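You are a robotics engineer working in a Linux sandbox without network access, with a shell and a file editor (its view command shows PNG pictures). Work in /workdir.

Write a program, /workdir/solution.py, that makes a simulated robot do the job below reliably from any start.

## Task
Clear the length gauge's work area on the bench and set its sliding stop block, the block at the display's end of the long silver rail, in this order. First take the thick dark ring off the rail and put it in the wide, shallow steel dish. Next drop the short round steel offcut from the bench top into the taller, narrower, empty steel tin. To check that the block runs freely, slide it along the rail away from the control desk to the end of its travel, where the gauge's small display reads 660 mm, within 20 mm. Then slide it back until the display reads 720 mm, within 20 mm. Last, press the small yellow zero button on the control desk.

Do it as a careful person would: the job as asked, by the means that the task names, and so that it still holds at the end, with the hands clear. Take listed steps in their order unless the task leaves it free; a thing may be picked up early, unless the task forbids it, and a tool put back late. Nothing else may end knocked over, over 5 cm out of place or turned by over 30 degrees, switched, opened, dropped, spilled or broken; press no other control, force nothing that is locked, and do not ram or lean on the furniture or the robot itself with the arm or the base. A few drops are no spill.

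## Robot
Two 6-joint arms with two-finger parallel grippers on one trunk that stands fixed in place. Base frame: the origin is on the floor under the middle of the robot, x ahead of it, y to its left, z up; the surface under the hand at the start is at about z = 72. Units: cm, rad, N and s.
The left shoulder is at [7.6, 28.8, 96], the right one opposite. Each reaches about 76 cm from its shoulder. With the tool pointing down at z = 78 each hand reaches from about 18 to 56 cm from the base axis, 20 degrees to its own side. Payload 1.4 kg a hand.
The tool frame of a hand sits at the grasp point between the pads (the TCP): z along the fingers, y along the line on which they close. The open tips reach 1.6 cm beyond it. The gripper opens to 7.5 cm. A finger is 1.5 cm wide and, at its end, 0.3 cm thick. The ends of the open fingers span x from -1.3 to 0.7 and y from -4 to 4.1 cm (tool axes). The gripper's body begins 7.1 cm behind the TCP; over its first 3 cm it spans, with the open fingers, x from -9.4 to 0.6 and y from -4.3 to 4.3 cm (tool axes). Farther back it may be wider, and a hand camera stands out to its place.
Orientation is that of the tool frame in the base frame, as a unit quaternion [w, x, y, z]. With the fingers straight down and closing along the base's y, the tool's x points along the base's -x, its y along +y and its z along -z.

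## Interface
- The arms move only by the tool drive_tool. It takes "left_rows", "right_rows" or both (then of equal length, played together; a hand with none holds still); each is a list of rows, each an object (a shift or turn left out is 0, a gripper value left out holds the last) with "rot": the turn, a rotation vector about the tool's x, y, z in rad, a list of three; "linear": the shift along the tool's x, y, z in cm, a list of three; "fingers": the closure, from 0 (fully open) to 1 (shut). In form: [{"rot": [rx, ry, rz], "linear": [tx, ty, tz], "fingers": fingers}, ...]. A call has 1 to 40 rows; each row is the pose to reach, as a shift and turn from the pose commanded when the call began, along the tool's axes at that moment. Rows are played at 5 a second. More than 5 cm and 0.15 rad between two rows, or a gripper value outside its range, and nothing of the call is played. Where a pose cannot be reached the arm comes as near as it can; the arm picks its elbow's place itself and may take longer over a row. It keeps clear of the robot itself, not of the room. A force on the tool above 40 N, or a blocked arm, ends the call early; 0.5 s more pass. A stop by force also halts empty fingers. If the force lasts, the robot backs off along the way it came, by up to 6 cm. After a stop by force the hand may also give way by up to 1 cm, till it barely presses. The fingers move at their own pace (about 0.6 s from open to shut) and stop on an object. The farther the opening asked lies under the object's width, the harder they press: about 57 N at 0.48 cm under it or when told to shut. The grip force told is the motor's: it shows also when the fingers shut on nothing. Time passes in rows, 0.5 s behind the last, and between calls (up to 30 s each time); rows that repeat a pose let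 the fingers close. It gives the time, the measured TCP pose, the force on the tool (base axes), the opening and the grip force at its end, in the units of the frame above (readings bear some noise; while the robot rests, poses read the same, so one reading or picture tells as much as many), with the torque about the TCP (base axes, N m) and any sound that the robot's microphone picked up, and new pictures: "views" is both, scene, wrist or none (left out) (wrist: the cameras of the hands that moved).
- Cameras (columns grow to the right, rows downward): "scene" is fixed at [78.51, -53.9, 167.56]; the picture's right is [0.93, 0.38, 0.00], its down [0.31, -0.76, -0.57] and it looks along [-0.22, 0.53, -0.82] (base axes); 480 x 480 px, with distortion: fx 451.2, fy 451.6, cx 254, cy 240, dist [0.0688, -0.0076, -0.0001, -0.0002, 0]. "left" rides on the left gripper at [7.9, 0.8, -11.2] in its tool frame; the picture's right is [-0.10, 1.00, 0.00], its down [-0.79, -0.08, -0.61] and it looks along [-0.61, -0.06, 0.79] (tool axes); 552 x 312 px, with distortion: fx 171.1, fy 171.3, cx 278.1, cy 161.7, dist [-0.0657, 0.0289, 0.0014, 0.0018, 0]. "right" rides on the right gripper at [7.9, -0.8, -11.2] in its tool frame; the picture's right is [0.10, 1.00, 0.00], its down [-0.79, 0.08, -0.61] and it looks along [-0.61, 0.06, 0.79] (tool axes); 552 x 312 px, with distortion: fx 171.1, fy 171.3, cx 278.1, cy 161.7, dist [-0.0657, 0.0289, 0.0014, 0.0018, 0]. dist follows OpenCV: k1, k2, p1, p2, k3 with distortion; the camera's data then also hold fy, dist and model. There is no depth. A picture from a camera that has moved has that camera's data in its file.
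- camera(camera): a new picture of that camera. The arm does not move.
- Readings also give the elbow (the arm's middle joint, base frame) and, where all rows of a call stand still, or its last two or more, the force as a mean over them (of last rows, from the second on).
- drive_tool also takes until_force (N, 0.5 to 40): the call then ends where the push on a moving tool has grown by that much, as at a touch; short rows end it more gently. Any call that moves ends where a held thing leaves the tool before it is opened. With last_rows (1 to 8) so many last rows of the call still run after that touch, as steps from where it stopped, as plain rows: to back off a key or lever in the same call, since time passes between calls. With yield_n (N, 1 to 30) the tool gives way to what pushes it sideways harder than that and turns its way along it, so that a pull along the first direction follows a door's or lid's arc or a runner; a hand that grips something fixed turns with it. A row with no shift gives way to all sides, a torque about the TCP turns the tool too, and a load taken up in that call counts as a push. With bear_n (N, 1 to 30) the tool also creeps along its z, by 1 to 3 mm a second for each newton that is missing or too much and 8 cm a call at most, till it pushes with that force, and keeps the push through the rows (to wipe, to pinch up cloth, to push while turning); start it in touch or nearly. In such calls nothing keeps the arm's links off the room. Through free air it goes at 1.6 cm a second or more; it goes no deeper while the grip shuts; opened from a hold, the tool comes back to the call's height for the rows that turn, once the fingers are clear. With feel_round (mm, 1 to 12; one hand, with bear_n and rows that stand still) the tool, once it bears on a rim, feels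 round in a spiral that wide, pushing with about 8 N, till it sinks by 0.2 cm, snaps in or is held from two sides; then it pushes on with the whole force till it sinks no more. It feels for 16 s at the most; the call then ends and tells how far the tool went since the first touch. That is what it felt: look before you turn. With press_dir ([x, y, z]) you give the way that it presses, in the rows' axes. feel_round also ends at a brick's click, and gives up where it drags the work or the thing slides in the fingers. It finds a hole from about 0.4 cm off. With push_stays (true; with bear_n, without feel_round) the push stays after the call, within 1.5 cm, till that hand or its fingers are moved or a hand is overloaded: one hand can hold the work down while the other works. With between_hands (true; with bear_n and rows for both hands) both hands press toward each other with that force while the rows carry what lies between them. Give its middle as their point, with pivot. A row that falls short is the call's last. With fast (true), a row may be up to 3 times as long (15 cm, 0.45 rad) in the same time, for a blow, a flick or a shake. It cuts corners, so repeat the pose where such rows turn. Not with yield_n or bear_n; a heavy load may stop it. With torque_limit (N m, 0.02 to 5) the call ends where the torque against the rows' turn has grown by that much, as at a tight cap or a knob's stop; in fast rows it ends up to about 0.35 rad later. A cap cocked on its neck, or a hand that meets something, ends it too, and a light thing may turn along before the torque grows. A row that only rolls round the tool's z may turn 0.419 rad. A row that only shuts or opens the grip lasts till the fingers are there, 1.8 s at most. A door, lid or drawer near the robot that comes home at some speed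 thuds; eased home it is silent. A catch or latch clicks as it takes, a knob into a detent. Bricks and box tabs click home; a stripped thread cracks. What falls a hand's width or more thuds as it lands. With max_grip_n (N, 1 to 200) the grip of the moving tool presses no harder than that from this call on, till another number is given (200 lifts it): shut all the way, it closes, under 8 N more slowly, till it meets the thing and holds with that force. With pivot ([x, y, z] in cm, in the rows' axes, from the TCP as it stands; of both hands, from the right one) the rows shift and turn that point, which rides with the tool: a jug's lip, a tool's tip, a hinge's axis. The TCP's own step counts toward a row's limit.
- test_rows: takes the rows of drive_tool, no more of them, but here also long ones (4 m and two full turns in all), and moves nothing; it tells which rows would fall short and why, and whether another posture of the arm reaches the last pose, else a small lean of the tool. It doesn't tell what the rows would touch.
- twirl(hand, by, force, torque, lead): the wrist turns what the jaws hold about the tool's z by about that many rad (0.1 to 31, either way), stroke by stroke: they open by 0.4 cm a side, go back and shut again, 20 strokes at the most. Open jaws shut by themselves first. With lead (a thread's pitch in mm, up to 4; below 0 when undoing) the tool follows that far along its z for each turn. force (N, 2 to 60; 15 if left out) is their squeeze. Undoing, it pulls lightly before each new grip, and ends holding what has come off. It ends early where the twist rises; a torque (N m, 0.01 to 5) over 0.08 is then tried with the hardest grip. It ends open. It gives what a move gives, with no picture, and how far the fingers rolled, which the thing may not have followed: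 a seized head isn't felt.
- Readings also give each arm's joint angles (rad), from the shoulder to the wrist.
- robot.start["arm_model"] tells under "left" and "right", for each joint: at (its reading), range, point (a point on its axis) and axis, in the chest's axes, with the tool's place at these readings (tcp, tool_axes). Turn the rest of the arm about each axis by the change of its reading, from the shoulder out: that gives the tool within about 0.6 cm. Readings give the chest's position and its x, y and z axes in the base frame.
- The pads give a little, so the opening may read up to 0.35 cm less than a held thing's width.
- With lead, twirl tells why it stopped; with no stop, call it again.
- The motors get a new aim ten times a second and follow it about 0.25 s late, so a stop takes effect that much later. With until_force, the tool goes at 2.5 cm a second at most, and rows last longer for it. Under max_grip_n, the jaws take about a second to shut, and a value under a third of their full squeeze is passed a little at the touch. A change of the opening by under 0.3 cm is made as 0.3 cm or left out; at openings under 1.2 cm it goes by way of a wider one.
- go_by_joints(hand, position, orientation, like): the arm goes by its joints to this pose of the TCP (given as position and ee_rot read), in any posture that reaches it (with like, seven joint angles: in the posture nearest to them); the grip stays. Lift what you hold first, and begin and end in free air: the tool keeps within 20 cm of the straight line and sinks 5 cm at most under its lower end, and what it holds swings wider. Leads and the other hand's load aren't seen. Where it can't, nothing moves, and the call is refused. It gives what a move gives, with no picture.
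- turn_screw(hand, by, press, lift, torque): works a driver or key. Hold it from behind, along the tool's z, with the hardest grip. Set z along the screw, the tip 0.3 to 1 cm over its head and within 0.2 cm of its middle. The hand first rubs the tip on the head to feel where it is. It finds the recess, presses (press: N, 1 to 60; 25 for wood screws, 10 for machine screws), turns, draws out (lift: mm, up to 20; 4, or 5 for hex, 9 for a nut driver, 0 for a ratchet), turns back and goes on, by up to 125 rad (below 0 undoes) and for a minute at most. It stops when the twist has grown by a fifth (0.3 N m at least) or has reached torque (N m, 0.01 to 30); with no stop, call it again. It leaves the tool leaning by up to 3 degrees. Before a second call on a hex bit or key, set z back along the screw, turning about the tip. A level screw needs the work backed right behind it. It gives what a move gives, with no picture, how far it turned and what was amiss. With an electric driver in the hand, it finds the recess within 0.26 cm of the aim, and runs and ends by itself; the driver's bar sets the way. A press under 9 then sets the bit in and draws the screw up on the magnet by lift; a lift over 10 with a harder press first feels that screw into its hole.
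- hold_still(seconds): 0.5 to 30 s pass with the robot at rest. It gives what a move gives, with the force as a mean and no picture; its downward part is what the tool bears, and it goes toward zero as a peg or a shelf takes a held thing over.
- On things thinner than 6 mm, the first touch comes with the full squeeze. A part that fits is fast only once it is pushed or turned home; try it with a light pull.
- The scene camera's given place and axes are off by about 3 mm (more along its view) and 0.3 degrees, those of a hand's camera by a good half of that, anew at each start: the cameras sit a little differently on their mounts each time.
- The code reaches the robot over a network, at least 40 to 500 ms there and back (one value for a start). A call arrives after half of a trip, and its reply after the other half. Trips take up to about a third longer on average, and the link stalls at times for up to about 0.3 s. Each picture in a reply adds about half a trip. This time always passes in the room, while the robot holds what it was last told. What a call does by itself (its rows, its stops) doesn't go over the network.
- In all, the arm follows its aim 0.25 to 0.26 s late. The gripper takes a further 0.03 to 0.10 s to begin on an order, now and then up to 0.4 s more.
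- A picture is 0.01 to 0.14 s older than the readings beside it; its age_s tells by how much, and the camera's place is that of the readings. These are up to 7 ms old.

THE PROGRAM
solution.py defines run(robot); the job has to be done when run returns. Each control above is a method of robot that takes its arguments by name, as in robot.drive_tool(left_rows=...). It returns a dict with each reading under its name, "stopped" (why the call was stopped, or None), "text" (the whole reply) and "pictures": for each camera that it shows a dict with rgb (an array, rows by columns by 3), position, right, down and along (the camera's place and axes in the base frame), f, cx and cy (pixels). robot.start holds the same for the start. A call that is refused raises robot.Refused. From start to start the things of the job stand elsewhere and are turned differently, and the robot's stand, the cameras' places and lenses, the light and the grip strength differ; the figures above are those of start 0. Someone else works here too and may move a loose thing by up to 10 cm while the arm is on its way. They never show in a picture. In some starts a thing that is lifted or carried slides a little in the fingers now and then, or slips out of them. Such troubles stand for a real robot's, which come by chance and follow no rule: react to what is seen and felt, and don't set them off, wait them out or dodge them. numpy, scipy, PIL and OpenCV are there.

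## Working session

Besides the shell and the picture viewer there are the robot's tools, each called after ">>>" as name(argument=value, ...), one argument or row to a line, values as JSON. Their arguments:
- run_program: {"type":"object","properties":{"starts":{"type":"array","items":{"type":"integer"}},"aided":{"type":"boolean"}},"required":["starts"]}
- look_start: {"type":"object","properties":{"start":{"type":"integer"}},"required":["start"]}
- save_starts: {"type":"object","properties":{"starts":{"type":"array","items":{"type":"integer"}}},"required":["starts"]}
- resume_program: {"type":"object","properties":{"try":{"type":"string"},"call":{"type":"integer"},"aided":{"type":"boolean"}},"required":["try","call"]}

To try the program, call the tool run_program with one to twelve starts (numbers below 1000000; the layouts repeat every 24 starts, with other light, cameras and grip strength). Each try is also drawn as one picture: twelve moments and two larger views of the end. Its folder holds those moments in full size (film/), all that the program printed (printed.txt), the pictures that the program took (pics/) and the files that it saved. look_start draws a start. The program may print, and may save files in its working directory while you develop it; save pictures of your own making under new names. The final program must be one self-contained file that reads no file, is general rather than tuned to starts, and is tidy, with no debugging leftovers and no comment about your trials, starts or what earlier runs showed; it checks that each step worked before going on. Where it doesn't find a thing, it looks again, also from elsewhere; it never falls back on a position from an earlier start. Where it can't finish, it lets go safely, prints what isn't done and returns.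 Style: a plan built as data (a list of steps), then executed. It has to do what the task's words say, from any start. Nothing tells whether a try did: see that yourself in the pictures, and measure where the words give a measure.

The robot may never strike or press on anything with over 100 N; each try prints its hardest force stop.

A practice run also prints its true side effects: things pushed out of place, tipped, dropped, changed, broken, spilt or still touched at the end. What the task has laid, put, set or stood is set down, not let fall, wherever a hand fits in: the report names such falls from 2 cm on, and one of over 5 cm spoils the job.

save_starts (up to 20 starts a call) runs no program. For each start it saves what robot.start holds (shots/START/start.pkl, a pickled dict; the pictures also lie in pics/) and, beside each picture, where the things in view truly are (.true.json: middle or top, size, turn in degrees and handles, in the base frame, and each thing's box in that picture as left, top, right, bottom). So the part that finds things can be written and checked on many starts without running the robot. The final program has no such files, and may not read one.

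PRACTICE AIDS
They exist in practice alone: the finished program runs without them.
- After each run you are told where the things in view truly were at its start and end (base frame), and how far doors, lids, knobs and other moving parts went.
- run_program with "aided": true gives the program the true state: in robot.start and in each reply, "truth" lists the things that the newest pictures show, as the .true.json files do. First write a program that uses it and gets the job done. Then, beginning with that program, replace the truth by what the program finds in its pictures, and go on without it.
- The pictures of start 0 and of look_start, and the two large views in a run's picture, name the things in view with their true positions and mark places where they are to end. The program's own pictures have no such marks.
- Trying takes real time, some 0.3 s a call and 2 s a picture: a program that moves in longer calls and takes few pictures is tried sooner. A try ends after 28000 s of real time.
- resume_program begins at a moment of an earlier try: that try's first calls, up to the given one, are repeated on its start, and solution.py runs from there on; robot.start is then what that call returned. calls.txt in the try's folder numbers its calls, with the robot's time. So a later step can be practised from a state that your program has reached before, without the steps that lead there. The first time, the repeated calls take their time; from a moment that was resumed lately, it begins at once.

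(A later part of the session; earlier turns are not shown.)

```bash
            if name not in without:
                posts.append((x, y, KINDS[name].radius, z + KINDS[name].height))
                if name == "block":
                    boxes.append(tuple(np.add(BLOCK_BOX, (0, 0, y, y, 0))))
        return boxes, posts

    def visible_edges(self, view):
        sets = [(GAUGE_EDGES, None)] + [(outline(name, place, view.eye), name) for name, place in self.places.items()]
        return np.vstack([edges[view.shows(edges[:, :3], self.solids(name))] for edges, name in sets])

    def picture(self, camera):
        return self.robot.camera(camera=camera)["pictures"][camera]

    def scene_view(self):
        parts = [part for arm in self.arms for part in arm.parts(whole=True)]
        view = View(self.picture("scene"), np.linalg.inv(self.gauge), parts)
        view.align(self.visible_edges(view), view.eye, SCENE_SPREAD, 2.5)
        return view

    def hand_view(self, arm, close=False):
        """A picture from the hand, from which its true pose is learnt; close trusts what was learnt last."""
        if not close:
            arm.error = np.eye(4)
        view = View(self.picture(arm.hand), self.pose_of(arm) @ np.linalg.inv(arm.pose), arm.parts(whole=False))
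        self.correct(arm, view, close)
        return view

    def correct(self, arm, view, close):
        pose = self.pose_of(arm)
        correction, view.quality = view.align(self.visible_edges(view), pose[:3, 3],
                                              HAND_SPREAD * (0.35 if close else 1.0), 3.0 if close else 5.0)
        arm.error = np.linalg.inv(arm.pose) @ self.gauge @ correction @ pose

    def possible_places(self, view, name, vessel):
        """The places in a picture where the thing could stand: on the bench, on the rail or in the vessel."""
        if name == "block":
            return vectors(0.0, np.arange(TRAVEL_END - 1, 1, 0.1), RAIL)
        kind, found = KINDS[name], []
        boxes, posts = self.solids(name, "ring", "offcut")
        for level in (BENCH, RAIL) if name == "ring" else (BENCH,):
            places = view.places_on(level, kind.height)
            places = places[inside(places, BENCH_AREA if level == BENCH else RAIL_BOX)]
            found.append(places[distance(places + 0.1 * UP, [box for box in boxes if box[-1] > level], posts)
                                > 0.8 * kind.radius])
        if vessel in self.places:
            places = view.places_on(VESSELS[vessel].floor, kind.height)
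            room = VESSELS[vessel].inner_radius - kind.radius + 0.5
            found.append(places[length((places - self.places[vessel])[:, :2]) < room])
        places = np.vstack(found)
        return places[np.min([length((places - self.base_of(arm))[:, :2]) for arm in self.arms], 0) < 75]

    def find(self, view, name, vessel=None, within=None):
        """Look for a thing in a picture, within so many cm of its last place; note its place if it is seen."""
        places = self.possible_places(view, name, vessel)
        if within:
            places = places[length((places - self.places[name])[:, :2]) < within]
        place, fit = view.search(name, places, self.solids(name, vessel))
        if fit >= KINDS[name].sure:
            self.places[name] = place
        return fit >= KINDS[name].sure

    def refresh(self):
        """Bring the places of all things that the scene camera sees up to date; gives their names."""
        view = self.scene_view()
        held = [arm.held.name for arm in self.arms if arm.held]
        return [name for name in KINDS if name not in [*self.stowed, *held] and self.find(view, name)]

    def sight(self, arm, name, close=False):
        """Look at a thing from the hand, to learn where it is from there. Tells whether it is seen."""
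        view = self.hand_view(arm, close)
        if name == "button":
            return view.quality > 0.55
        before = self.places[name]
        if not self.find(view, name, within=13.0):
            return False
        if length(self.places[name] - before) > 0.4:
            self.correct(arm, view, close=True)
            self.find(view, name, within=1.5)
        return True

    def lookouts(self):
        """Take each hand in turn to places high over the bench; yields the arm at each."""
        for arm in self.arms:
            for azimuth, reach in ((0.0, 30.0), (-0.7, 32.0), (-0.5, 48.0), (0.0, 48.0), (0.6, 36.0)):
                axes = tool_axes(azimuth * arm.side, np.radians(80.0), 0.0)
                out = vectors(np.cos(azimuth * arm.side), np.sin(azimuth * arm.side), 0.0)
                self.clear_for(arm)
                self.rise(arm)
                arm.go(joints_for(arm.side, frame(axes, arm_base(arm.side) + reach * out - 3.0 * UP))[0], pace=3.0)
                yield arm

    def find_gauge(self):
        """Find the gauge in the scene camera's picture, else from the hands."""
        for arm in itertools.chain([None], self.lookouts()):
            parts = arm.parts(whole=False) if arm else [part for a in self.arms for part in a.parts(whole=True)]
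            view = View(self.picture(arm.hand if arm else "scene"), np.eye(4), parts)
            gauge = find_gauge(view)
            if gauge is not None:
                view.pose = np.linalg.inv(gauge) @ view.pose
                spread = HAND_SPREAD if arm else SCENE_SPREAD
                if view.align(self.visible_edges(view), view.eye, spread, 3.0)[1] > 0.45:
                    self.gauge = gauge
                    return
        raise Failed("the gauge was not found")

    def locate(self, name):
        """Find a thing anew: in the scene picture, then with the arms out of its way, then from the hands."""
        if name in self.refresh():
            return
        if self.clear_for(next((arm for arm in self.arms if arm.held), None)) and name in self.refresh():
            return
        self.places.pop(name, None)
        if not any(self.find(self.hand_view(arm), name) for arm in self.lookouts()):
            raise Failed(f"the {name} was not found")

    # ------------------------------------------------------------ choosing poses and ways

    def as_read(self, arm, poses):
        return self.gauge @ poses @ np.linalg.inv(arm.error)

    def clearance(self, arm, poses, opening, held=None, touch=(), into=None):
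        """The room round the fingers, and round the rest of the hand, at each pose.

        The fingers may touch the bench and the boxes or things in touch, and may enter the vessel into.
        """
        parts = hand_parts(arm.side, opening)
        load = [ball(held.middle, KINDS[held.name].radius)] if held else []
        fingers, rest = apply(poses, np.vstack(parts[:2] + load)), apply(poses, np.vstack(parts[2:]))
        boxes, posts = self.solids(into, *touch)
        hoops = [(*self.places[into][:2], VESSELS[into].inner_radius, KINDS[into].radius,
                  BENCH + KINDS[into].height)] if into else []
        near = distance(fingers, [box for box in boxes if box not in touch] + WALL_BOXES, posts, hoops)
        boxes, posts = self.solids(into)
        far = np.minimum(distance(rest, boxes + WALL_BOXES, posts, hoops), rest[..., 2] - BENCH)
        far = np.minimum(far, distance(apply(self.gauge, rest), [ROBOT_BEAM], []))
        return near.min(-1), far.min(-1)

    def stances(self, arm, targets, pitches, yaws=(0,), rolls=(0,)):
        """All pairs of a target and tool axes with these angles (degrees), and a small cost for the awkward ones."""
        index, pitch, yaw, roll = (a.ravel() for a in np.meshgrid(range(len(targets)), pitches, yaws, rolls))
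        targets = np.asarray(targets, float)[index]
        to = targets - self.base_of(arm)
        axes = tool_axes(np.arctan2(to[:, 1], to[:, 0]) + np.radians(yaw), np.radians(pitch), np.radians(roll))
        return targets, axes, 0.0004 * yaw ** 2 + 0.002 * np.abs(roll)

    def choose(self, arm, poses, cost, opening, steady, **allowed):
        """The cheapest row of poses (n, k, 4, 4) that the arm reaches with room to spare, or None.

        With steady, a turn from the hand's present orientation costs too.
        """
        reached, span = arm.reaches(self.as_read(arm, poses))
        cost = cost + 2.0 * np.maximum(span.max(1) - 50.0, 0) ** 2
        if steady:
            cost = cost + 1.5 * angle_between(poses[:, 0], self.pose_of(arm))
        keep = np.flatnonzero(reached.all(1) & np.isfinite(cost))
        keep = keep[np.argsort(cost[keep])[:900]]
        if not len(keep):
            return None
        near, far = (room.min(1) for room in self.clearance(arm, poses[keep], opening, **allowed))
        cost = cost[keep] + 4.0 * np.maximum(1.3 - near, 0) ** 2 + 1.2 * np.maximum(2.8 - far, 0) ** 2
        cost[(near < -0.1) | (far < 0.2)] = np.inf
        return Choice(cost.min(), poses[keep[cost.argmin()]], opening) if np.isfinite(cost.min()) else None

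    def move(self, arm, pose, **how):
        arm.go(joints_for(arm.side, self.as_read(arm, pose))[0], **how)

    def travel(self, arm, goal):
        """Take the hand to these joint angles over whatever is in the way, and no higher than it needs to."""
        def raised(q, level):
            pose = chain(arm.side, q)[0]
            lift, back = max(level - pose[2, 3], 0.0), (arm_base(arm.side) - pose[:3, 3]) * [1, 1, 0]
            lifted = [shifted(pose, lift * (UP + share * back / length(back))) for share in (0.0, 0.25, 0.6)]
            return joints_for(arm.side, next((p for p in lifted if joints_for(arm.side, p)[1] < 50.8), lifted[-1]))[0]

        def room(start, end):
            poses = np.array([chain(arm.side, q)[0] for q in np.linspace(start, end, 25)])
            poses = np.linalg.inv(self.gauge) @ poses @ arm.error
            return min(poses[:, 2, 3].min() - 5.0 - BENCH,
                       *(r.min() for r in self.clearance(arm, poses, arm.opening, held=arm.held)))

        ways = [(raised(arm.joints, level), raised(goal, level)) for level in np.arange(78.0, 102.0, 2.0)]
        start, end = max(ways, key=lambda way: min(room(*way), 3.5))
        for q, pace in ((start, 1.5), (end, 2.5), (goal, 1.5)):
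            if np.abs(q - arm.joints).max() > 0.015:
                arm.go(q, pace)

    def rise(self, arm):
        """Take the hand up to a height at which nothing is in its way."""
        pose = arm.pose
        if pose[2, 3] < 91.0:
            back = (arm_base(arm.side) - pose[:3, 3]) * [1, 1, 0]
            pose = shifted(pose, (93.0 - pose[2, 3]) * UP + back * max(0.0, 1 - 66.0 / length(back)))
            arm.go(joints_for(arm.side, pose)[0], pace=2.0)

    def clear_for(self, arm):
        """Put all arms but this one to rest; tells whether one had to move."""
        away = [other for other in self.arms if other is not arm and np.abs(other.joints - other.rest).max() > 0.1]
        for other in away:
            if self.gauge is None:
                other.jump(other.rest)
            else:
                self.travel(other, other.rest)
            other.error = np.eye(4)
        return bool(away)

    def approach(self, arm, name, plan, high, low):
        """Bring the hand to low cm over the first pose that plan(steady) chooses for the named thing.

        It looks from high cm over it, plans anew and looks again from low. Gives the choice, fitted
        to the last look, or None if the thing is not seen there or is out of reach.
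        """
        self.clear_for(arm)
        looked = False
        for _ in range(6):
            choice = plan(looked)
            if choice is None:
                return None
            if not arm.held and abs(arm.opening - choice.opening) > 0.3:
                arm.grip(choice.opening)
            hover, here = shifted(choice.poses[0], high * UP), self.pose_of(arm)
            if not looked or length((hover - here)[:3, 3]) > 3.5 or angle_between(hover, here) > 0.3:
                self.travel(arm, joints_for(arm.side, self.as_read(arm, hover))[0])
                self.refresh()
                looked = self.sight(arm, name)
                if not looked:
                    return None
                continue
            before = self.places.get(name, np.zeros(3))
            self.move(arm, hover)
            self.move(arm, shifted(choice.poses[0], low * UP), settle=2)
            seen = self.sight(arm, name, close=True)
            moved = self.places.get(name, np.zeros(3)) - before
            if seen and length(moved) < 1.0:
                poses = shifted(choice.poses, moved)
                self.move(arm, shifted(poses[0], low * UP), settle=2)
                return choice._replace(poses=poses)
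            self.move(arm, hover)
            looked = False
        return None


EOF
cat > p6_steps.py <<'EOF'
# ---------------------------------------------------------------- taking and stowing things


def cheapest(choices):
    return min((choice for choice in choices if choice), key=lambda choice: choice.cost, default=None)


def plan_grasp(cell, arm, name, steady):
    """A grasp across the upright thing, as steep as the reach allows, with the fingertips just over its support."""
    kind, place = KINDS[name], cell.places[name]
    pitches = np.r_[24:50:2, 50:91:5]
    targets, axes, cost = cell.stances(arm, [place], pitches, range(-30, 31, 6), (0, -8, 8, -16, 16, -30, 30, -60, 60, -90, 90))
    slope, pitch = np.abs(axes[:, 2, 1]), np.degrees(np.arcsin(-axes[:, 2, 2]))
    cost = np.where(slope < 0.27, cost + 25 * slope ** 2 + 0.02 * np.abs(pitch - 72), np.inf)
    choices = []
    for slack in (1.2, 0.7):
        opening = min(2 * (kind.radius + slack), FULL_OPENING)
        fingers = np.vstack(hand_parts(arm.side, opening)[:2])
        origins = targets - axes @ [0.0, 0.0, 0.8]
        origins[:, 2] = place[2] + 0.17 * kind.height - (axes[:, 2] @ fingers.T).min(1)
        poses = frame(axes, origins)
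        support = [RAIL_BOX] if place[2] == RAIL else []
        choices.append(cell.choose(arm, np.stack([poses, shifted(poses, 7.0 * UP)], 1), cost + 1.2 - slack, opening,
                                   steady, touch=[name] + support))
    return cheapest(choices)


def held_at(cell, name, pose):
    """How the thing will sit in a hand that closes on it at this pose."""
    middle = apply(np.linalg.inv(pose), [cell.places[name] + KINDS[name].height / 2 * UP])[0]
    return Held(name, middle * [1, 0, 1], pose[2, :3])


def plan_set_down(cell, arm, held, spots, steady, into=None, spot_cost=lambda spots: 0.0):
    """A pose in which the held thing stands nearly level on one of the spots."""
    kind = KINDS[held.name]
    yaws, rolls = (range(-24, 25, 6), (0, -12, 12)) if into else ((0,), (0,))
    targets, axes, cost = cell.stances(arm, spots, range(30, 91, 4), yaws, rolls)
    tilt = np.arccos(np.clip(axes[:, 2] @ held.up, -1, 1))
    heights = kind.height / 2 * np.cos(tilt) + kind.radius * np.sin(tilt)
    poses = frame(axes, targets + heights[:, None] * UP - axes @ held.middle)
    cost = np.where(tilt < 0.5, cost + 8 * tilt ** 2 + spot_cost(targets), np.inf)
    return cell.choose(arm, np.stack([poses, shifted(poses, 8.0 * UP)], 1), cost, 2 * kind.radius + 1.4, steady,
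                       held=held, into=into, touch=[held.name])


def plan_stow(cell, arm, held, vessel, steady):
    """A pose to let go: on the floor of the dish, or with the fingertips inside the mouth of the tin."""
    middle = cell.places[vessel] * [1, 1, 0]
    if vessel == "dish":
        back = (cell.base_of(arm) - middle) * [1, 1, 0]
        spots = [middle + by * back / length(back) + VESSELS[vessel].floor * UP for by in (0.0, 1.0, 2.0)]
        return plan_set_down(cell, arm, held, spots, steady, vessel, lambda at: 0.3 * length((at - middle)[:, :2]))
    mouth = middle + (BENCH + KINDS[vessel].height) * UP
    targets, axes, cost = cell.stances(arm, [mouth], range(42, 91, 4), (0, -12, 12), (0, -30, 30))
    choices = []
    for depth, across in itertools.product((2.4, 1.6), (-0.3, -1.2)):
        origins = targets - axes @ [across, 0.0, -0.3]
        origins[:, 2] = mouth[2] - depth - axes[:, 2] @ held.middle
        poses = frame(axes, origins)
        choices.append(cell.choose(arm, np.stack([poses, shifted(poses, 8.0 * UP)], 1), cost + 2.4 - depth,
                                   2 * KINDS[held.name].radius + 1.0, steady, held=held, into=vessel, touch=[held.name]))
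    return cheapest(choices)


def plan_relay(cell, arm, target):
    """A pose that sets the held thing on a free spot of the bench, handy for the arm nearest to the target."""
    helper = min((cell.base_of(other) for other in cell.arms), key=lambda base: length(base - target))
    spots = vectors(*np.meshgrid(np.arange(-46, -7, 3.0), np.arange(-60, 40, 3.0)), BENCH).reshape(-1, 3)
    solids = cell.solids(arm.held.name)

    def spot_cost(at):
        crowding = np.maximum(10.0 - distance(at, *solids), 0)
        return 0.15 * crowding ** 2 + 0.1 * np.maximum(np.abs(length((at - helper)[:, :2]) - 38.0) - 8.0, 0)

    return plan_set_down(cell, arm, arm.held, spots[distance(spots, *solids) > 5.5], False, spot_cost=spot_cost)


def pick(cell, name, vessel):
    """Take the thing with the arm that best suits both the grasp and the vessel."""
    def total(arm):
        grasp = plan_grasp(cell, arm, name, False)
        if grasp is None:
            return np.inf
        stowing = plan_stow(cell, arm, held_at(cell, name, grasp.poses[0]), vessel, False)
        return grasp.cost + min(stowing.cost if stowing else np.inf, 8.0)

    cost, _, arm = min((total(arm), arm.side, arm) for arm in cell.arms)
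    if not np.isfinite(cost):
        raise Failed(f"the {name} is out of reach")
    choice = cell.approach(arm, name, lambda steady: plan_grasp(cell, arm, name, steady), 7.0, KINDS[name].height + 0.4)
    if choice is None:
        return
    pose = choice.poses[0]
    cell.move(arm, pose, pace=0.8, settle=1, learn=False)
    arm.grip(0.0)
    if abs(arm.opening - 2 * KINDS[name].radius) < 0.45:
        arm.held = held_at(cell, name, cell.pose_of(arm))
        del cell.places[name]
    else:
        arm.grip(choice.opening)
    cell.move(arm, choice.poses[1])


def let_go(cell, arm, choice, onto_support):
    """Lower the held thing, let its support take its weight if it has one, open and rise."""
    pose, held = choice.poses[0], arm.held
    cell.move(arm, shifted(pose, 0.8 * UP), pace=0.8)
    cell.move(arm, pose, pace=0.6, learn=False, force=np.zeros(3) if onto_support else None)
    arm.held = None
    cell.places[held.name] = apply(pose, [held.middle])[0] * [1, 1, 0] + BENCH * UP
    arm.grip(choice.opening)
    cell.move(arm, choice.poses[1])


def set_aside(cell, arm, target):
    choice = plan_relay(cell, arm, target)
    if choice is None:
        raise Failed(f"there is no free spot for the {arm.held.name}")
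    cell.travel(arm, joints_for(arm.side, cell.as_read(arm, choice.poses[1]))[0])
    cell.hand_view(arm)
    let_go(cell, arm, choice, True)


def put(cell, arm, vessel):
    """Put the held thing into the vessel, or on the bench if this grasp cannot; tells whether it went in."""
    held = arm.held
    direct = plan_stow(cell, arm, held, vessel, False)
    if direct is None or direct.cost > 8.0:
        set_aside(cell, arm, cell.places[vessel])
        return False
    low = 4.2 if vessel == "dish" else 4.5
    choice = cell.approach(arm, vessel, lambda steady: plan_stow(cell, arm, held, vessel, steady), 8.0, low)
    if choice is None:
        cell.locate(vessel)
        return False
    let_go(cell, arm, choice, vessel == "dish")
    return True


def lies_in(cell, name, vessel):
    """After letting go: whether the thing is seen in the vessel or, if that hides it, nowhere outside."""
    arm = min(cell.arms, key=lambda arm: length(cell.pose_of(arm)[:3, 3] - cell.places[vessel]))
    del cell.places[name]
    view = cell.hand_view(arm)
    if not cell.find(view, name, vessel):
        cell.clear_for(None)
        if not cell.find(cell.scene_view(), name, vessel):
            return vessel == "tin"
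    return length((cell.places[name] - cell.places[vessel])[:2]) < VESSELS[vessel].inner_radius


def stow(cell, name, vessel):
    """Move a loose thing into a vessel, taking it up again whenever it is missed, lost or set aside."""
    cell.locate(vessel)
    for _ in range(14):
        try:
            arm = next((arm for arm in cell.arms if arm.held), None)
            if arm is None:
                cell.locate(name)
                pick(cell, name, vessel)
            elif put(cell, arm, vessel) and lies_in(cell, name, vessel):
                cell.stowed.add(name)
                cell.places.pop(name, None)
                return
        except Interrupted as reason:
            print(f"Trying the {name} again: {reason}")
    raise Failed(f"the {name} did not get into the {vessel}")


# ---------------------------------------------------------------- the block and the button


def plan_push(cell, arm, goal, steady):
    """Poses in which the edge of the shut fingers, lying flat, pushes the block's knob to y = goal."""
    start = cell.places["block"][1]
    way = np.sign(goal - start)
    middle = np.array([0.0, (start + goal) / 2, KNOB_MIDDLE])
    _, axes, cost = cell.stances(arm, [middle], range(20, 51, 2), range(-18, 19, 6), (-90, -75, 75, 90))
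    straight = axes[:, 1, 0] * way > 0
    edge = np.where(straight[:, None], [FINGER_EDGE, 0.0, 0.3], [-1.9, 0.0, 0.3])
    along = np.einsum("nij,nj->ni", axes, np.where(straight[:, None], [0.0, 0.0, 1.0], [0.7, 0.0, 0.7]))
    normal = np.cross(UP, along)
    normal *= (way * np.sign(normal[:, 1]) / length(normal))[:, None]
    contact = -np.einsum("nij,nj->ni", axes, edge) - KNOB_RADIUS * normal + KNOB_MIDDLE * UP
    stops = [(start - 1.3 * way, 0.0), (start - 1.3 * way, 6.0), (goal, 0.0), (goal, 6.0)]
    poses = np.stack([frame(axes, contact + [0.0, y, z]) for y, z in stops], 1)
    cost = np.where(normal[:, 1] * way > 0.75, cost + 5 * normal[:, 0] ** 2, np.inf)
    return cell.choose(arm, poses, cost, 0.0, steady, touch=["block"])


def slide(cell, reading):
    """Push the block until the display shows this reading; at the end of its travel, push it onto its stop."""
    goal = TRAVEL_END + (reading - END_READING) / 10
    aim = goal - 0.8 if reading == END_READING else goal
    for _ in range(5):
        try:
            cell.locate("block")
            plans = [(plan_push(cell, arm, aim, False), arm) for arm in cell.arms]
            plans = [(choice.cost + 0.5 * (np.abs(arm.joints - arm.rest).max() < 0.1), arm.side, arm)
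                     for choice, arm in plans if choice]
            if not plans:
                raise Failed("the block is out of reach")
            arm = min(plans)[2]
            choice = cell.approach(arm, "block", lambda steady: plan_push(cell, arm, aim, steady), 6.0, 2.2)
            if choice is None:
                continue
            start, end = choice.poses[0], choice.poses[2]
            stroke = (end - start)[:3, 3]
            cell.move(arm, start, pace=0.8, settle=1)
            for share in np.linspace(0, 1, int(length(stroke) / 3) + 2)[1:]:
                cell.move(arm, shifted(start, share * stroke), pace=0.6, learn=share < 1)
            clear = shifted(end, -2.0 * stroke / length(stroke))
            cell.move(arm, clear, pace=0.8)
            cell.move(arm, shifted(clear, 6.0 * UP))
            if cell.sight(arm, "block", close=True) and abs(cell.places["block"][1] - goal) < 0.8:
                return
        except Interrupted as reason:
            print(f"Trying the block again: {reason}")
    raise Failed(f"the block did not get to {reading:.0f} mm")


def plan_press(cell, arm, steady):
    """A steep pose with the tips of the shut fingers on the middle of the zero button."""
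    top = np.array([*ZERO_BUTTON[:2], ZERO_BUTTON[3]])
    targets, axes, cost = cell.stances(arm, [top], range(36, 77, 2), (0, -8, 8), (-90, -60, -30, 0, 30, 60, 90))
    poses = frame(axes, targets - axes @ [0.0, 0.0, TIP] + 0.6 * np.abs(axes[:, 2, :1]) * UP)
    cost = cost + 3.0 * (1 + axes[:, 2, 2]) + 1.5 * np.abs(axes[:, 2, 0])
    return cell.choose(arm, np.stack([poses, shifted(poses, 6.0 * UP)], 1), cost, 0.0, steady, touch=[DESK_BOX])


def press_zero(cell):
    """Press the zero button with a growing force until it clicks."""
    plans = [(choice.cost, arm.side, arm) for arm in cell.arms for choice in [plan_press(cell, arm, False)] if choice]
    if not plans:
        raise Failed("the button is out of reach")
    arm = min(plans)[2]
    for _ in range(4):
        try:
            choice = cell.approach(arm, "button", lambda steady: plan_press(cell, arm, steady), 6.0, 1.5)
            if choice is None:
                continue
            arm.heard = ""
            for force in (0.0, 1.5, 3.0, 4.5, 6.0, 7.5):
                clicked = "click" in arm.heard
                cell.move(arm, shifted(choice.poses[0], -0.4 * UP), pace=0.6, learn=False, force=-force * UP)
                if clicked:
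                    break
            cell.move(arm, choice.poses[1])
            if "click" in arm.heard:
                return
        except Interrupted as reason:
            print(f"Trying the button again: {reason}")
    raise Failed("the button did not click")


# ---------------------------------------------------------------- the job


def begin(cell):
    for arm in cell.arms:
        arm.jump(arm.rest)
    cell.find_gauge()


def finish(cell):
    """Set down what a hand may still hold, and take both hands clear."""
    for arm in cell.arms:
        if arm.held:
            set_aside(cell, arm, cell.pose_of(arm)[:3, 3])
    cell.clear_for(None)


PLAN = [
    ("find the gauge", begin, ()),
    ("put the ring in the dish", stow, ("ring", "dish")),
    ("drop the offcut into the tin", stow, ("offcut", "tin")),
    ("slide the block to the end of its travel, 660 mm", slide, (660.0,)),
    ("slide the block back to 720 mm", slide, (720.0,)),
    ("press the zero button", press_zero, ()),
]


def run(robot):
    cell = Cell(robot)
    for number, (title, action, arguments) in enumerate(PLAN):
        try:
            action(cell, *arguments)
        except (Failed, Interrupted, robot.Refused) as reason:
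            print(f"Stopped: {reason}. Not done: " + "; ".join(step[0] for step in PLAN[number:]))
            break
        print("Done: " + title)
    try:
        finish(cell)
    except (Failed, Interrupted, robot.Refused) as reason:
        print(f"The hands could not be taken clear: {reason}")
EOF
cat > dev.py <<'EOF'


# ======== development hooks (not part of the final program)
import os, pickle, time, traceback
np.set_printoptions(precision=2, suppress=True, linewidth=190)
_NAMES = {'ring': 'thread ring gauge', 'offcut': 'steel offcut', 'tin': 'scrap tin', 'dish': 'steel parts dish'}
_out = []
_T = {}
def _p(*a): _out.append(' '.join(str(x) for x in a))
class _Log:
    def __init__(s, robot): s.r = robot; s.start = robot.start; s.Refused = robot.Refused; s.n = 0; s.t = 0
    def __getattr__(s, n):
        def f(**k):
            o = getattr(s.r, n)(**k); s.n += 1; s.t = o.get('time_s', s.t)
            for t in o.get('truth', []): _T[t['name']] = t
            if o.get('stopped') or o.get('heard'): _p('  !', s.n, o.get('stopped'), o.get('heard'))
            if 'short' in o['text']: _p('  !!', s.n, [l for l in o['text'].split('\n') if 'short' in l])
            return o
        return f
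_cell = []
_views = []
def _wrap(obj, name, after):
    old = obj[name] if isinstance(obj, dict) else getattr(obj, name)
    def new(*a, **k):
        r = old(*a, **k); after(r, *a, **k); return r
    if isinstance(obj, dict): obj[name] = new
    else: setattr(obj, name, new)
_wrap(Cell, '__init__', lambda r, c, robot: _cell.append(c))
def _search(r, view, name, places, solids): view.found = getattr(view, 'found', []) + [(name, r[0], r[1])]
_wrap(View, 'search', _search)
def _hv(view, c, arm, close=False):
    view.tag = f'{c.robot.n}_{arm.hand}'; _views.append(view); e = c.pose_of(arm); r = np.linalg.inv(c.gauge) @ arm.pose
    _p(' look', view.tag, 'close' if close else '', 'q%.2f' % view.quality, 'rot', np.degrees(Rotation.from_matrix(arm.error[:3, :3]).as_rotvec()).round(1), 't', (e - r)[:3, 3], 'at', e[:3, 3].round(1))
    view.edges = c.visible_edges(view); view.state = (dict(c.places), arm.hand, arm.joints, arm.opening, arm.error, arm.held and tuple(arm.held), c.gauge, close)
_wrap(Cell, 'hand_view', _hv)
def _sv(view, c):
    view.tag = f'{c.robot.n}_scene'; _views.append(view); view.edges = c.visible_edges(view); view.state = (dict(c.places), c.gauge)
_wrap(Cell, 'scene_view', _sv)
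_wrap(Cell, 'picture', lambda r, c, cam: _pics.append((c.robot.n, cam, r, [(a.joints, a.opening) for a in c.arms])))
_pics = []
def _find(r, c, view, name, vessel=None, within=None):
    n, p, f = view.found[-1]
    if 'scene' in view.tag and _out[-1].startswith(' scene ' + view.tag): _out[-1] += f' | {name} {f:.2f} {None if p is None else p[:2].round(1)}'
    else: _p(' scene ' + view.tag if 'scene' in view.tag else '   find', name, '%.2f' % f, None if p is None else p.round(2))
_wrap(Cell, 'find', _find)
def _go(r, arm, goal, pace=1.2, settle=0, learn=True, force=None):
    g = chain(arm.side, goal)[0]; e = (arm.pose - g)[:3, 3]
    if length(e) > (0.35 if settle else 0.8) or not learn: _p('   go', arm.robot.n, arm.hand, g[:3, 3].round(1), 'err', e, 'dq', np.degrees(arm.joints - goal).round(1), 'settle' * bool(settle), 'touch' * (not learn))
_wrap(Arm, 'go', _go)
_wrap(Arm, 'grip', lambda r, arm, o: _p('   grip', arm.robot.n, arm.hand, '%.1f' % o, arm.opening))
def _ap(ch, c, arm, name, plan, high, low):
    if ch is None: _p(' APPROACH', name, 'None'); return
    P = c.as_read(arm, ch.poses); q, sp = joints_for(arm.side, P); n, f = c.clearance(arm, ch.poses[:1], ch.opening, touch=[name, RAIL_BOX, DESK_BOX], into=name if name in VESSELS else None)
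    _p(' APPROACH', name, arm.hand, 't%.0f' % c.robot.t, 'cost %.1f' % ch.cost, 'pitch %.0f' % np.degrees(np.arcsin(-ch.poses[0, 2, 2])), 'yaw/roll', np.degrees(q[0, 4:] - [np.pi / 2, 0]).round(), 'span %.1f' % sp.max(), 'room', n, f, 'open %.1f' % ch.opening)
_wrap(Cell, 'approach', _ap)
for _n in ('pick', 'put', 'set_aside', 'lies_in'):
    _wrap(globals(), _n, lambda r, *a, _n=_n: _p(_n.upper(), r, {k: (_T[v]['centre'], _T[v].get('tilt')) for k, v in _NAMES.items() if v in _T and k in ('ring', 'offcut')} or ''))
_run = run
def run(robot):
    global print
    real = print
    def print(*a): _p('##', *a); real(*a)
    t0 = time.process_time(); r = _Log(robot)
    try: _run(r)
    except Exception: print(traceback.format_exc())
    finally:
        print('calls', r.n, 'sim %.0f' % r.t, 'cpu %.0f' % (time.process_time() - t0), 'pics', len(_pics))
        open('log.txt', 'w').write('\n'.join(_out) + '\n')
        pickle.dump({'pics': _pics, 'views': [(v.tag, v.pose, v.state, getattr(v, 'found', [])) for v in _views]}, open('log.pkl', 'wb'))
        for v in _views:
            im = v.rgb[:, :, ::-1].copy(); im[v.free == 0, 0] = 130
            for u, w in v.pixels(v.edges[::2, :3]).round().astype(int):
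                if 0 <= w < im.shape[0] and 0 <= u < im.shape[1]: im[w, u] = (0, 0, 255)
            for n, p, f in getattr(v, 'found', []):
                if p is not None:
                    for u, w in v.pixels(outline(n, p, v.eye, 36)[:, :3]).round().astype(int):
                        if 0 <= w < im.shape[0] and 0 <= u < im.shape[1]: im[w, u] = (0, 255, 0) if f >= KINDS[n].sure else (255, 0, 255)
            cv2.putText(im, v.tag + ' ' + ' '.join('%s%.2f' % (n[0], f) for n, p, f in getattr(v, 'found', [])), (2, im.shape[0] - 6), 0, .45, (0, 255, 255), 1)
            cv2.imwrite('v%03d_%s.jpg' % (int(v.tag.split('_')[0]), v.tag.split('_')[1]), im, [1, 92])
        print = real
EOF
cat > build.sh <<'EOF'
#!/bin/bash
cd /workdir/src; cat p1_model.py p2_kin.py p3_vision.py p4_arm.py p5_cell.py p6_steps.py > ../final.py
if [ "$1" = final ]; then cp ../final.py ../solution.py; else cat ../final.py dev.py > ../solution.py; fi
EOF
chmod +x build.sh; ./build.sh
cat > ../tmp/t5.py <<'EOF'
import sys,time,common
exec(open('/workdir/final.py').read())
np.set_printoptions(precision=2,suppress=True,linewidth=190)
NAMES={'ring':'thread ring gauge','offcut':'steel offcut','tin':'scrap tin','dish':'steel parts dish'}
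class Rb: pass
def mk(s):
    r=Rb();r.start=common.load(s);c=Cell(r);R,t=common.bench(s);c.gauge=frame(R,t);T=common.truth(s)
    for a in c.arms: a.joints=a.rest
    for n,m in NAMES.items():
        c.places[n]=apply(np.linalg.inv(c.gauge),[T[m]['centre']])[0];c.places[n][2]=RAIL if n=='ring' else BENCH
    c.places['block']=np.array([0,0,RAIL]);return c
def d(c,a,ch,**k):
    if ch is None: return '-'
    q,sp=joints_for(a.side,c.as_read(a,ch.poses));n,f=c.clearance(a,ch.poses,ch.opening,**k)
    return '%s c%.1f p%.0f y%.0f r%.0f d%.1f n%.1f f%.1f'%(a.hand[0].upper(),ch.cost,np.degrees(np.arcsin(-ch.poses[0,2,2])),np.degrees(q[0,4])-90,np.degrees(q[0,5]),sp.max(),n.min(),f.min())
if __name__=='__main__':
  for s in range(int(sys.argv[1]),int(sys.argv[2])):
    c=mk(s);t0=time.time();out=[]
    for n,v in (('ring','dish'),('offcut','tin')):
        best=[]
        for a in c.arms:
            g=plan_grasp(c,a,n,False)
            if g:
                h=held_at(c,n,g.poses[0]);p=plan_stow(c,a,h,v,False)
                best.append((g.cost+min(p.cost if p else 99,8),d(c,a,g,touch=[n]+[RAIL_BOX]*(n=='ring'))+' > '+d(c,a,p,touch=[n],into=v,held=h)))
        out.append(min(best)[1] if best else 'NONE');del c.places[n]
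    print(s,' | '.join(out),'%.1fs'%(time.time()-t0),flush=True)
    if s in (0,1,2,6,15,23,12):
        out=[]
        for y,g in ((0,-10.8),(-10,-4)):
            c.places['block'][1]=y;out+=[d(c,a,plan_push(c,a,g,False),touch=['block']) for a in c.arms]
        out+=[d(c,a,plan_press(c,a,False),touch=[DESK_BOX]) for a in c.arms]
        print('     ',' | '.join(out))
EOF
cd ../tmp; (python t5.py 0 12 > o_a.txt 2>&1 &) ; python t5.py 12 24 > o_b.txt 2>&1; sleep 8; cat o_a.txt o_b.txt
```

```text
0 R c0.7 p40 y0 r0 d50.2 n7.4 f3.1 > R c0.2 p50 y0 r-0 d47.6 n1.3 f4.0 | L c0.1 p65 y0 r0 d48.3 n4.1 f7.0 > L c0.0 p66 y0 r0 d35.6 n1.3 f4.8 2.3s
      L c1.2 p30 y-11 r-96 d50.1 n3.6 f2.3 | - | L c1.4 p20 y2 r-89 d50.1 n4.1 f3.0 | R c0.4 p20 y12 r94 d50.1 n3.3 f3.1 | L c0.7 p56 y3 r94 d49.9 n3.6 f4.0 | -
1 R c0.6 p42 y0 r0 d49.5 n6.5 f3.6 > R c0.6 p46 y5 r5 d49.9 n0.9 f3.4 | L c0.0 p70 y0 r0 d49.7 n3.7 f6.9 > L c0.0 p66 y0 r0 d26.8 n1.3 f4.7 2.2s
      L c0.5 p34 y1 r76 d49.8 n4.1 f2.3 | - | L c0.4 p20 y17 r-84 d50.0 n4.1 f2.9 | - | L c0.8 p54 y-3 r86 d50.0 n3.4 f4.3 | -
2 R c0.0 p70 y0 r-0 d43.4 n3.0 f4.3 > R c0.0 p70 y0 r-0 d41.6 n1.9 f4.5 | R c0.0 p70 y0 r0 d30.1 n6.3 f7.1 > R c0.0 p66 y0 r0 d23.4 n1.3 f2.9 2.1s
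      - | R c0.3 p50 y22 r-46 d44.4 n4.6 f2.9 | - | R c0.3 p24 y8 r79 d27.9 n5.6 f4.5 | - | R c1.5 p54 y3 r94 d50.1 n3.7 f2.0
3 R c0.6 p40 y0 r0 d49.8 n7.7 f3.1 > R c3.5 p38 y0 r-0 d49.8 n0.5 f2.0 | L c1.6 p44 y24 r26 d49.8 n1.3 f2.4 > L c0.0 p66 y0 r0 d33.5 n1.3 f4.8 1.7s
4 R c0.7 p40 y0 r-0 d50.1 n5.4 f3.1 > R c3.7 p38 y0 r-0 d50.3 n0.5 f2.0 | L c0.0 p70 y0 r-0 d45.0 n4.6 f3.4 > L c0.0 p66 y0 r0 d34.2 n1.3 f4.8 2.2s
5 R c2.6 p36 y-28 r-31 d49.7 n0.9 f2.5 > R c1.0 p38 y0 r0 d49.7 n0.8 f2.6 | L c0.5 p50 y-9 r-11 d48.9 n2.1 f3.4 > L c0.0 p66 y0 r-0 d38.2 n1.3 f4.8 2.4s
6 R c0.0 p70 y0 r-0 d42.5 n3.6 f4.7 > R c0.0 p70 y0 r0 d45.5 n1.9 f5.2 | R c0.1 p70 y0 r0 d26.4 n1.2 f4.6 > R c0.0 p82 y0 r0 d25.4 n1.2 f4.2 1.9s
      - | R c0.5 p50 y22 r-47 d46.8 n4.0 f2.7 | - | R c0.3 p22 y-28 r-87 d30.2 n5.0 f2.7 | - | R c2.6 p36 y-11 r52 d50.2 n2.8 f2.1
7 R c1.5 p38 y0 r-0 d49.9 n1.1 f2.5 > R c0.4 p50 y-0 r-0 d48.7 n1.4 f4.1 | L c0.0 p70 y0 r0 d46.3 n5.6 f6.9 > L c0.0 p66 y0 r-0 d40.7 n1.3 f4.8 2.0s
8 R c0.9 p38 y-6 r-4 d50.2 n1.6 f2.5 > R c0.4 p46 y0 r0 d48.9 n1.0 f3.6 | L c6.6 p44 y10 r10 d44.1 n0.2 f2.4 > L c0.0 p66 y0 r-0 d42.5 n1.3 f4.8 1.9s
9 R c0.5 p46 y0 r-0 d50.0 n8.8 f4.7 > R c0.2 p50 y0 r0 d50.2 n1.2 f3.8 | R c6.4 p40 y15 r29 d50.9 n0.6 f1.9 > R c0.0 p58 y0 r-0 d49.1 n1.3 f4.7 1.6s
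10 R c0.6 p40 y0 r-0 d49.5 n6.7 f3.1 > R c0.3 p50 y4 r5 d45.9 n1.3 f2.7 | L c0.1 p65 y0 r0 d48.3 n5.6 f4.1 > L c0.0 p66 y0 r-0 d35.9 n1.3 f4.8 2.3s
11 R c0.7 p40 y0 r0 d50.2 n3.9 f3.1 > R c7.5 p38 y0 r-0 d50.4 n0.1 f2.0 | L c0.0 p70 y0 r0 d49.5 n3.8 f7.1 > L c0.0 p66 y0 r-0 d42.3 n1.3 f4.8 2.0s
12 R c0.8 p38 y0 r0 d49.6 n5.8 f2.5 > R c4.1 p38 y0 r0 d50.4 n0.5 f1.9 | L c2.3 p46 y15 r16 d42.3 n0.7 f2.9 > L c0.0 p66 y0 r-0 d48.0 n1.3 f4.8 1.3s
      L c0.5 p34 y1 r76 d49.8 n4.1 f2.3 | - | L c0.4 p20 y17 r-84 d50.0 n4.1 f2.9 | - | L c0.8 p54 y-3 r86 d50.0 n3.4 f4.3 | -
13 R c0.6 p42 y0 r0 d49.5 n4.5 f3.6 > R c11.3 p34 y24 r17 d51.0 n0.2 f1.1 | L c0.0 p70 y0 r0 d39.8 n6.7 f3.6 > L c0.0 p66 y0 r0 d22.7 n1.3 f2.8 2.2s
14 R c0.6 p42 y0 r0 d49.5 n6.0 f3.6 > R c3.0 p42 y0 r0 d50.7 n0.6 f2.8 | L c0.2 p60 y0 r-0 d49.7 n5.1 f5.4 > L c0.0 p66 y0 r-0 d43.1 n1.3 f4.8 2.3s
15 R c0.6 p42 y0 r-0 d49.8 n8.2 f3.6 > R c0.2 p50 y-0 r-0 d46.8 n1.3 f4.0 | R c0.0 p70 y0 r-0 d42.1 n1.6 f4.9 > R c0.0 p62 y0 r0 d49.7 n1.3 f4.5 2.1s
      L c1.2 p30 y-11 r-96 d50.1 n3.6 f2.3 | - | L c2.2 p24 y-5 r-77 d50.3 n4.2 f2.4 | R c0.9 p22 y12 r95 d50.3 n3.5 f2.3 | L c0.7 p56 y3 r94 d49.9 n3.6 f4.0 | -
16 R c0.6 p44 y0 r-0 d49.6 n8.7 f4.1 > R c0.8 p46 y5 r5 d49.7 n0.9 f2.9 | L c0.2 p60 y0 r-0 d48.1 n2.5 f5.5 > L c0.0 p66 y0 r-0 d29.4 n1.3 f4.8 2.3s
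17 R c0.6 p44 y0 r-0 d49.6 n5.5 f4.1 > R c0.1 p50 y0 r-0 d44.3 n1.2 f3.9 | R c1.8 p80 y4 r111 d50.5 n1.8 f4.9 > R c0.0 p66 y0 r-0 d31.3 n1.4 f5.0 1.8s
18 R c0.8 p38 y0 r0 d49.9 n7.5 f2.5 > R c0.4 p50 y0 r0 d44.7 n1.4 f4.1 | L c0.6 p46 y-14 r-15 d49.7 n2.4 f2.9 > L c0.0 p66 y0 r-0 d42.2 n1.3 f4.8 1.9s
19 R c0.8 p38 y0 r-0 d49.7 n2.5 f2.5 > R c0.4 p50 y0 r-0 d48.6 n1.4 f4.1 | L c0.1 p75 y0 r-7 d47.0 n2.7 f2.8 > L c0.0 p66 y0 r0 d36.2 n1.4 f4.8 2.3s
20 R c0.6 p44 y0 r-0 d50.0 n5.9 f4.1 > R c4.6 p38 y0 r-0 d50.0 n0.3 f2.2 | L c0.0 p70 y0 r0 d48.4 n2.3 f3.3 > L c0.0 p66 y0 r-0 d50.0 n1.3 f4.8 2.0s
21 R c0.6 p40 y0 r-0 d49.7 n7.3 f3.1 > R c0.2 p50 y0 r-0 d45.1 n1.3 f4.0 | L c0.0 p70 y0 r0 d49.7 n3.6 f7.1 > L c0.0 p66 y-0 r-0 d38.6 n1.3 f4.8 2.3s
22 R c0.6 p44 y0 r0 d50.0 n3.7 f4.1 > R c0.1 p50 y0 r-0 d43.6 n1.2 f3.9 | L c0.1 p65 y0 r0 d48.8 n3.7 f3.7 > L c0.0 p66 y0 r-0 d41.0 n1.3 f4.8 2.6s
23 R c0.6 p42 y0 r0 d49.6 n6.8 f3.6 > R c0.5 p50 y0 r-0 d50.4 n1.3 f4.0 | R c3.3 p48 y-22 r-27 d49.7 n1.1 f1.6 > R c0.0 p62 y0 r0 d49.1 n1.3 f4.5 1.9s
      L c1.2 p30 y-11 r-96 d50.1 n3.6 f2.3 | - | L c1.6 p20 y2 r-74 d50.3 n4.8 f2.7 | R c0.4 p20 y12 r94 d50.1 n3.3 f3.1 | L c0.7 p56 y3 r94 d49.9 n3.6 f4.0 | -
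```

>>> run_program(
  starts=[0],
  aided=true,
)

```text
start 0: the program did not end by itself; ended at 420 s after 263 calls; force stops 0; side effects: offcut is still touched; picture: runs/006_start0/film.png
truly, at the start (base frame, cm): thread ring gauge middle [74.0, -33.3, 74.8], turned -16.0 degrees; steel parts dish middle [33.2, 25.0, 74.1], turned 169.0 degrees; steel offcut middle [55.9, 4.6, 72.7], turned 18.0 degrees; scrap tin middle [34.3, 0.6, 75.5], turned 72.0 degrees; gauge jaw middle [73.0, 9.0, 76.1], slid to 0.0 (shut 0.0, open 10.0); yellow zero button middle [71.5, 31.0, 79.1], slid to -0.0 (shut 0.0, open 0.4)
truly, at the end (base frame, cm): thread ring gauge middle [33.7, 25.8, 74.6], turned 51.0 degrees; steel parts dish middle [33.2, 25.0, 74.1], turned 170.0 degrees; steel offcut middle [33.6, 1.2, 84.2], turned 0.0 degrees; scrap tin middle [34.3, 0.6, 75.5], turned 72.0 degrees; gauge jaw middle [73.0, 9.0, 76.1], slid to 0.0 (shut 0.0, open 10.0); yellow zero button middle [71.5, 31.0, 79.1], slid to -0.0 (shut 0.0, open 0.4); red emergency stop middle [63.0, 23.7, 80.9], slid to 0.0 (shut 0.0, open 0.6); blue reset button middle [61.6, 31.0, 79.1], slid to -0.0 (shut 0.0, open 0.4)
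truly, parts that move: gauge jaw slides from 0 (shut) to 100 (open) mm: 0 at the start, 0 to 0 on the way, 0 at the end; yellow zero button slides from 0 (shut) to 4 (open) mm: -0 at the start, -0 to -0 on the way, -0 at the end; red emergency stop slides from 0 (shut) to 6 (open) mm: 0 at the start, 0 to 0 on the way, 0 at the end; blue reset button slides from 0 (shut) to 4 (open) mm: -0 at the start, -0 to -0 on the way, -0 at the end; black stop button slides from 0 (shut) to 4 (open) mm: -0 at the start, -0 to -0 on the way, -0 at the end; grey jog pusher button slides from 0 (shut) to 4 (open) mm: -0 at the start, -0 to -0 on the way, -0 at the end; green start button slides from 0 (shut) to 4 (open) mm: -0 at the start, -0 to -0 on the way, -0 at the end; white jog dies button slides from 0 (shut) to 4 (open) mm: -0 at the start, -0 to -0 on the way, -0 at the end
Done: find the gauge
Done: put the ring in the dish
```

```bash
cd /workdir/runs/006_start0; ls; ls pics | head -50; head -c 1500 calls.txt; echo; tail -n 8 calls.txt | cut -c1-200
```

```text
calls.txt
film
film.png
pics
printed.txt
solution.py
000_left.json
000_left.png
000_right.json
000_right.png
000_scene.json
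000_scene.png
003_scene.json
003_scene.png
004_scene.json
004_scene.png
005_scene.json
005_scene.png
010_scene.json
010_scene.png
011_right.json
011_right.png
016_right.json
016_right.png
029_scene.json
029_scene.png
030_right.json
030_right.png
036_right.json
036_right.png
044_right.json
044_right.png
050_scene.json
050_scene.png
051_scene.json
051_scene.png
052_scene.json
052_scene.png
059_scene.json
059_scene.png
060_left.json
060_left.png
066_left.json
066_left.png
075_scene.json
075_scene.png
076_left.json
076_left.png
079_left.json
079_left.png
082_scene.json
082_scene.png
083_left.json
083_left.png
089_left.json
089_left.png
1 1.9 s go_by_joints
2 3.0 s go_by_joints
3 3.1 s camera
4 4.0 s camera
5 7.2 s camera
6 16.6 s drive_tool
7 18.8 s drive_tool
8 20.0 s drive_tool
9 20.1 s camera
10 23.1 s camera
11 25.4 s drive_tool
12 27.2 s drive_tool
13 28.6 s drive_tool
14 28.6 s camera
15 30.7 s drive_tool
16 32.7 s drive_tool
17 34.0 s drive_tool
18 35.7 s drive_tool
19 38.5 s drive_tool
20 40.5 s drive_tool
21 45.9 s drive_tool
22 48.5 s drive_tool
23 49.8 s drive_tool
24 49.9 s camera
25 52.1 s camera
26 54.5 s drive_tool
27 56.7 s drive_tool
28 57.9 s drive_tool
29 59.0 s drive_tool
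30 59.1 s camera
31 61.1 s drive_tool
32 63.7 s drive_tool
33 65.9 s drive_tool
34 68.3 s drive_tool
35 71.3 s drive_tool
36 71.4 s camera
37 77.8 s drive_tool
38 83.2 s drive_tool
39 85.4 s drive_tool
40 85.5 s camera
41 86.4 s camera
42 88.2 s camera
43 93.8 s drive_tool
44 99.5 s drive_tool
45 102.8 s drive_tool
46 104.0 s drive_tool
47 104.1 s camera
48 106.4 s camera
49 109.0 s drive_tool
50 111.2 s drive_tool
51 112.6 s drive_tool
52 113.8 s drive_tool
53 113.9 s camera
54 115.9 s drive_tool
55 117.5 s drive_tool
56 118.7 s drive_tool
57 120.3 s drive_tool
58 122.8 s drive_tool
59 126.2 s drive_tool
60 126.3 s camera
61 128.0 s camera
62 130.4 s drive_tool
63 132.0 s drive_tool
64 132.1 s camera
65 134.6 s drive_tool
66 135.0 s camera
67 136.7 s camera
68 139.0 s drive_tool
69 141.0 s drive_tool
70 142.2 s drive_tool
71 143.3 s drive_tool
72 143.4 s camera
73 146.0 s drive_tool
74 146.3 s camera
75 147.7 s camera

256 410.9 s camera
257 412.5 s camera
258 413.8 s camera
259 415.7 s drive_tool
260 417.3 s drive_tool
261 417.4 s camera
262 419.9 s drive_tool
263 420.1 s camera
```

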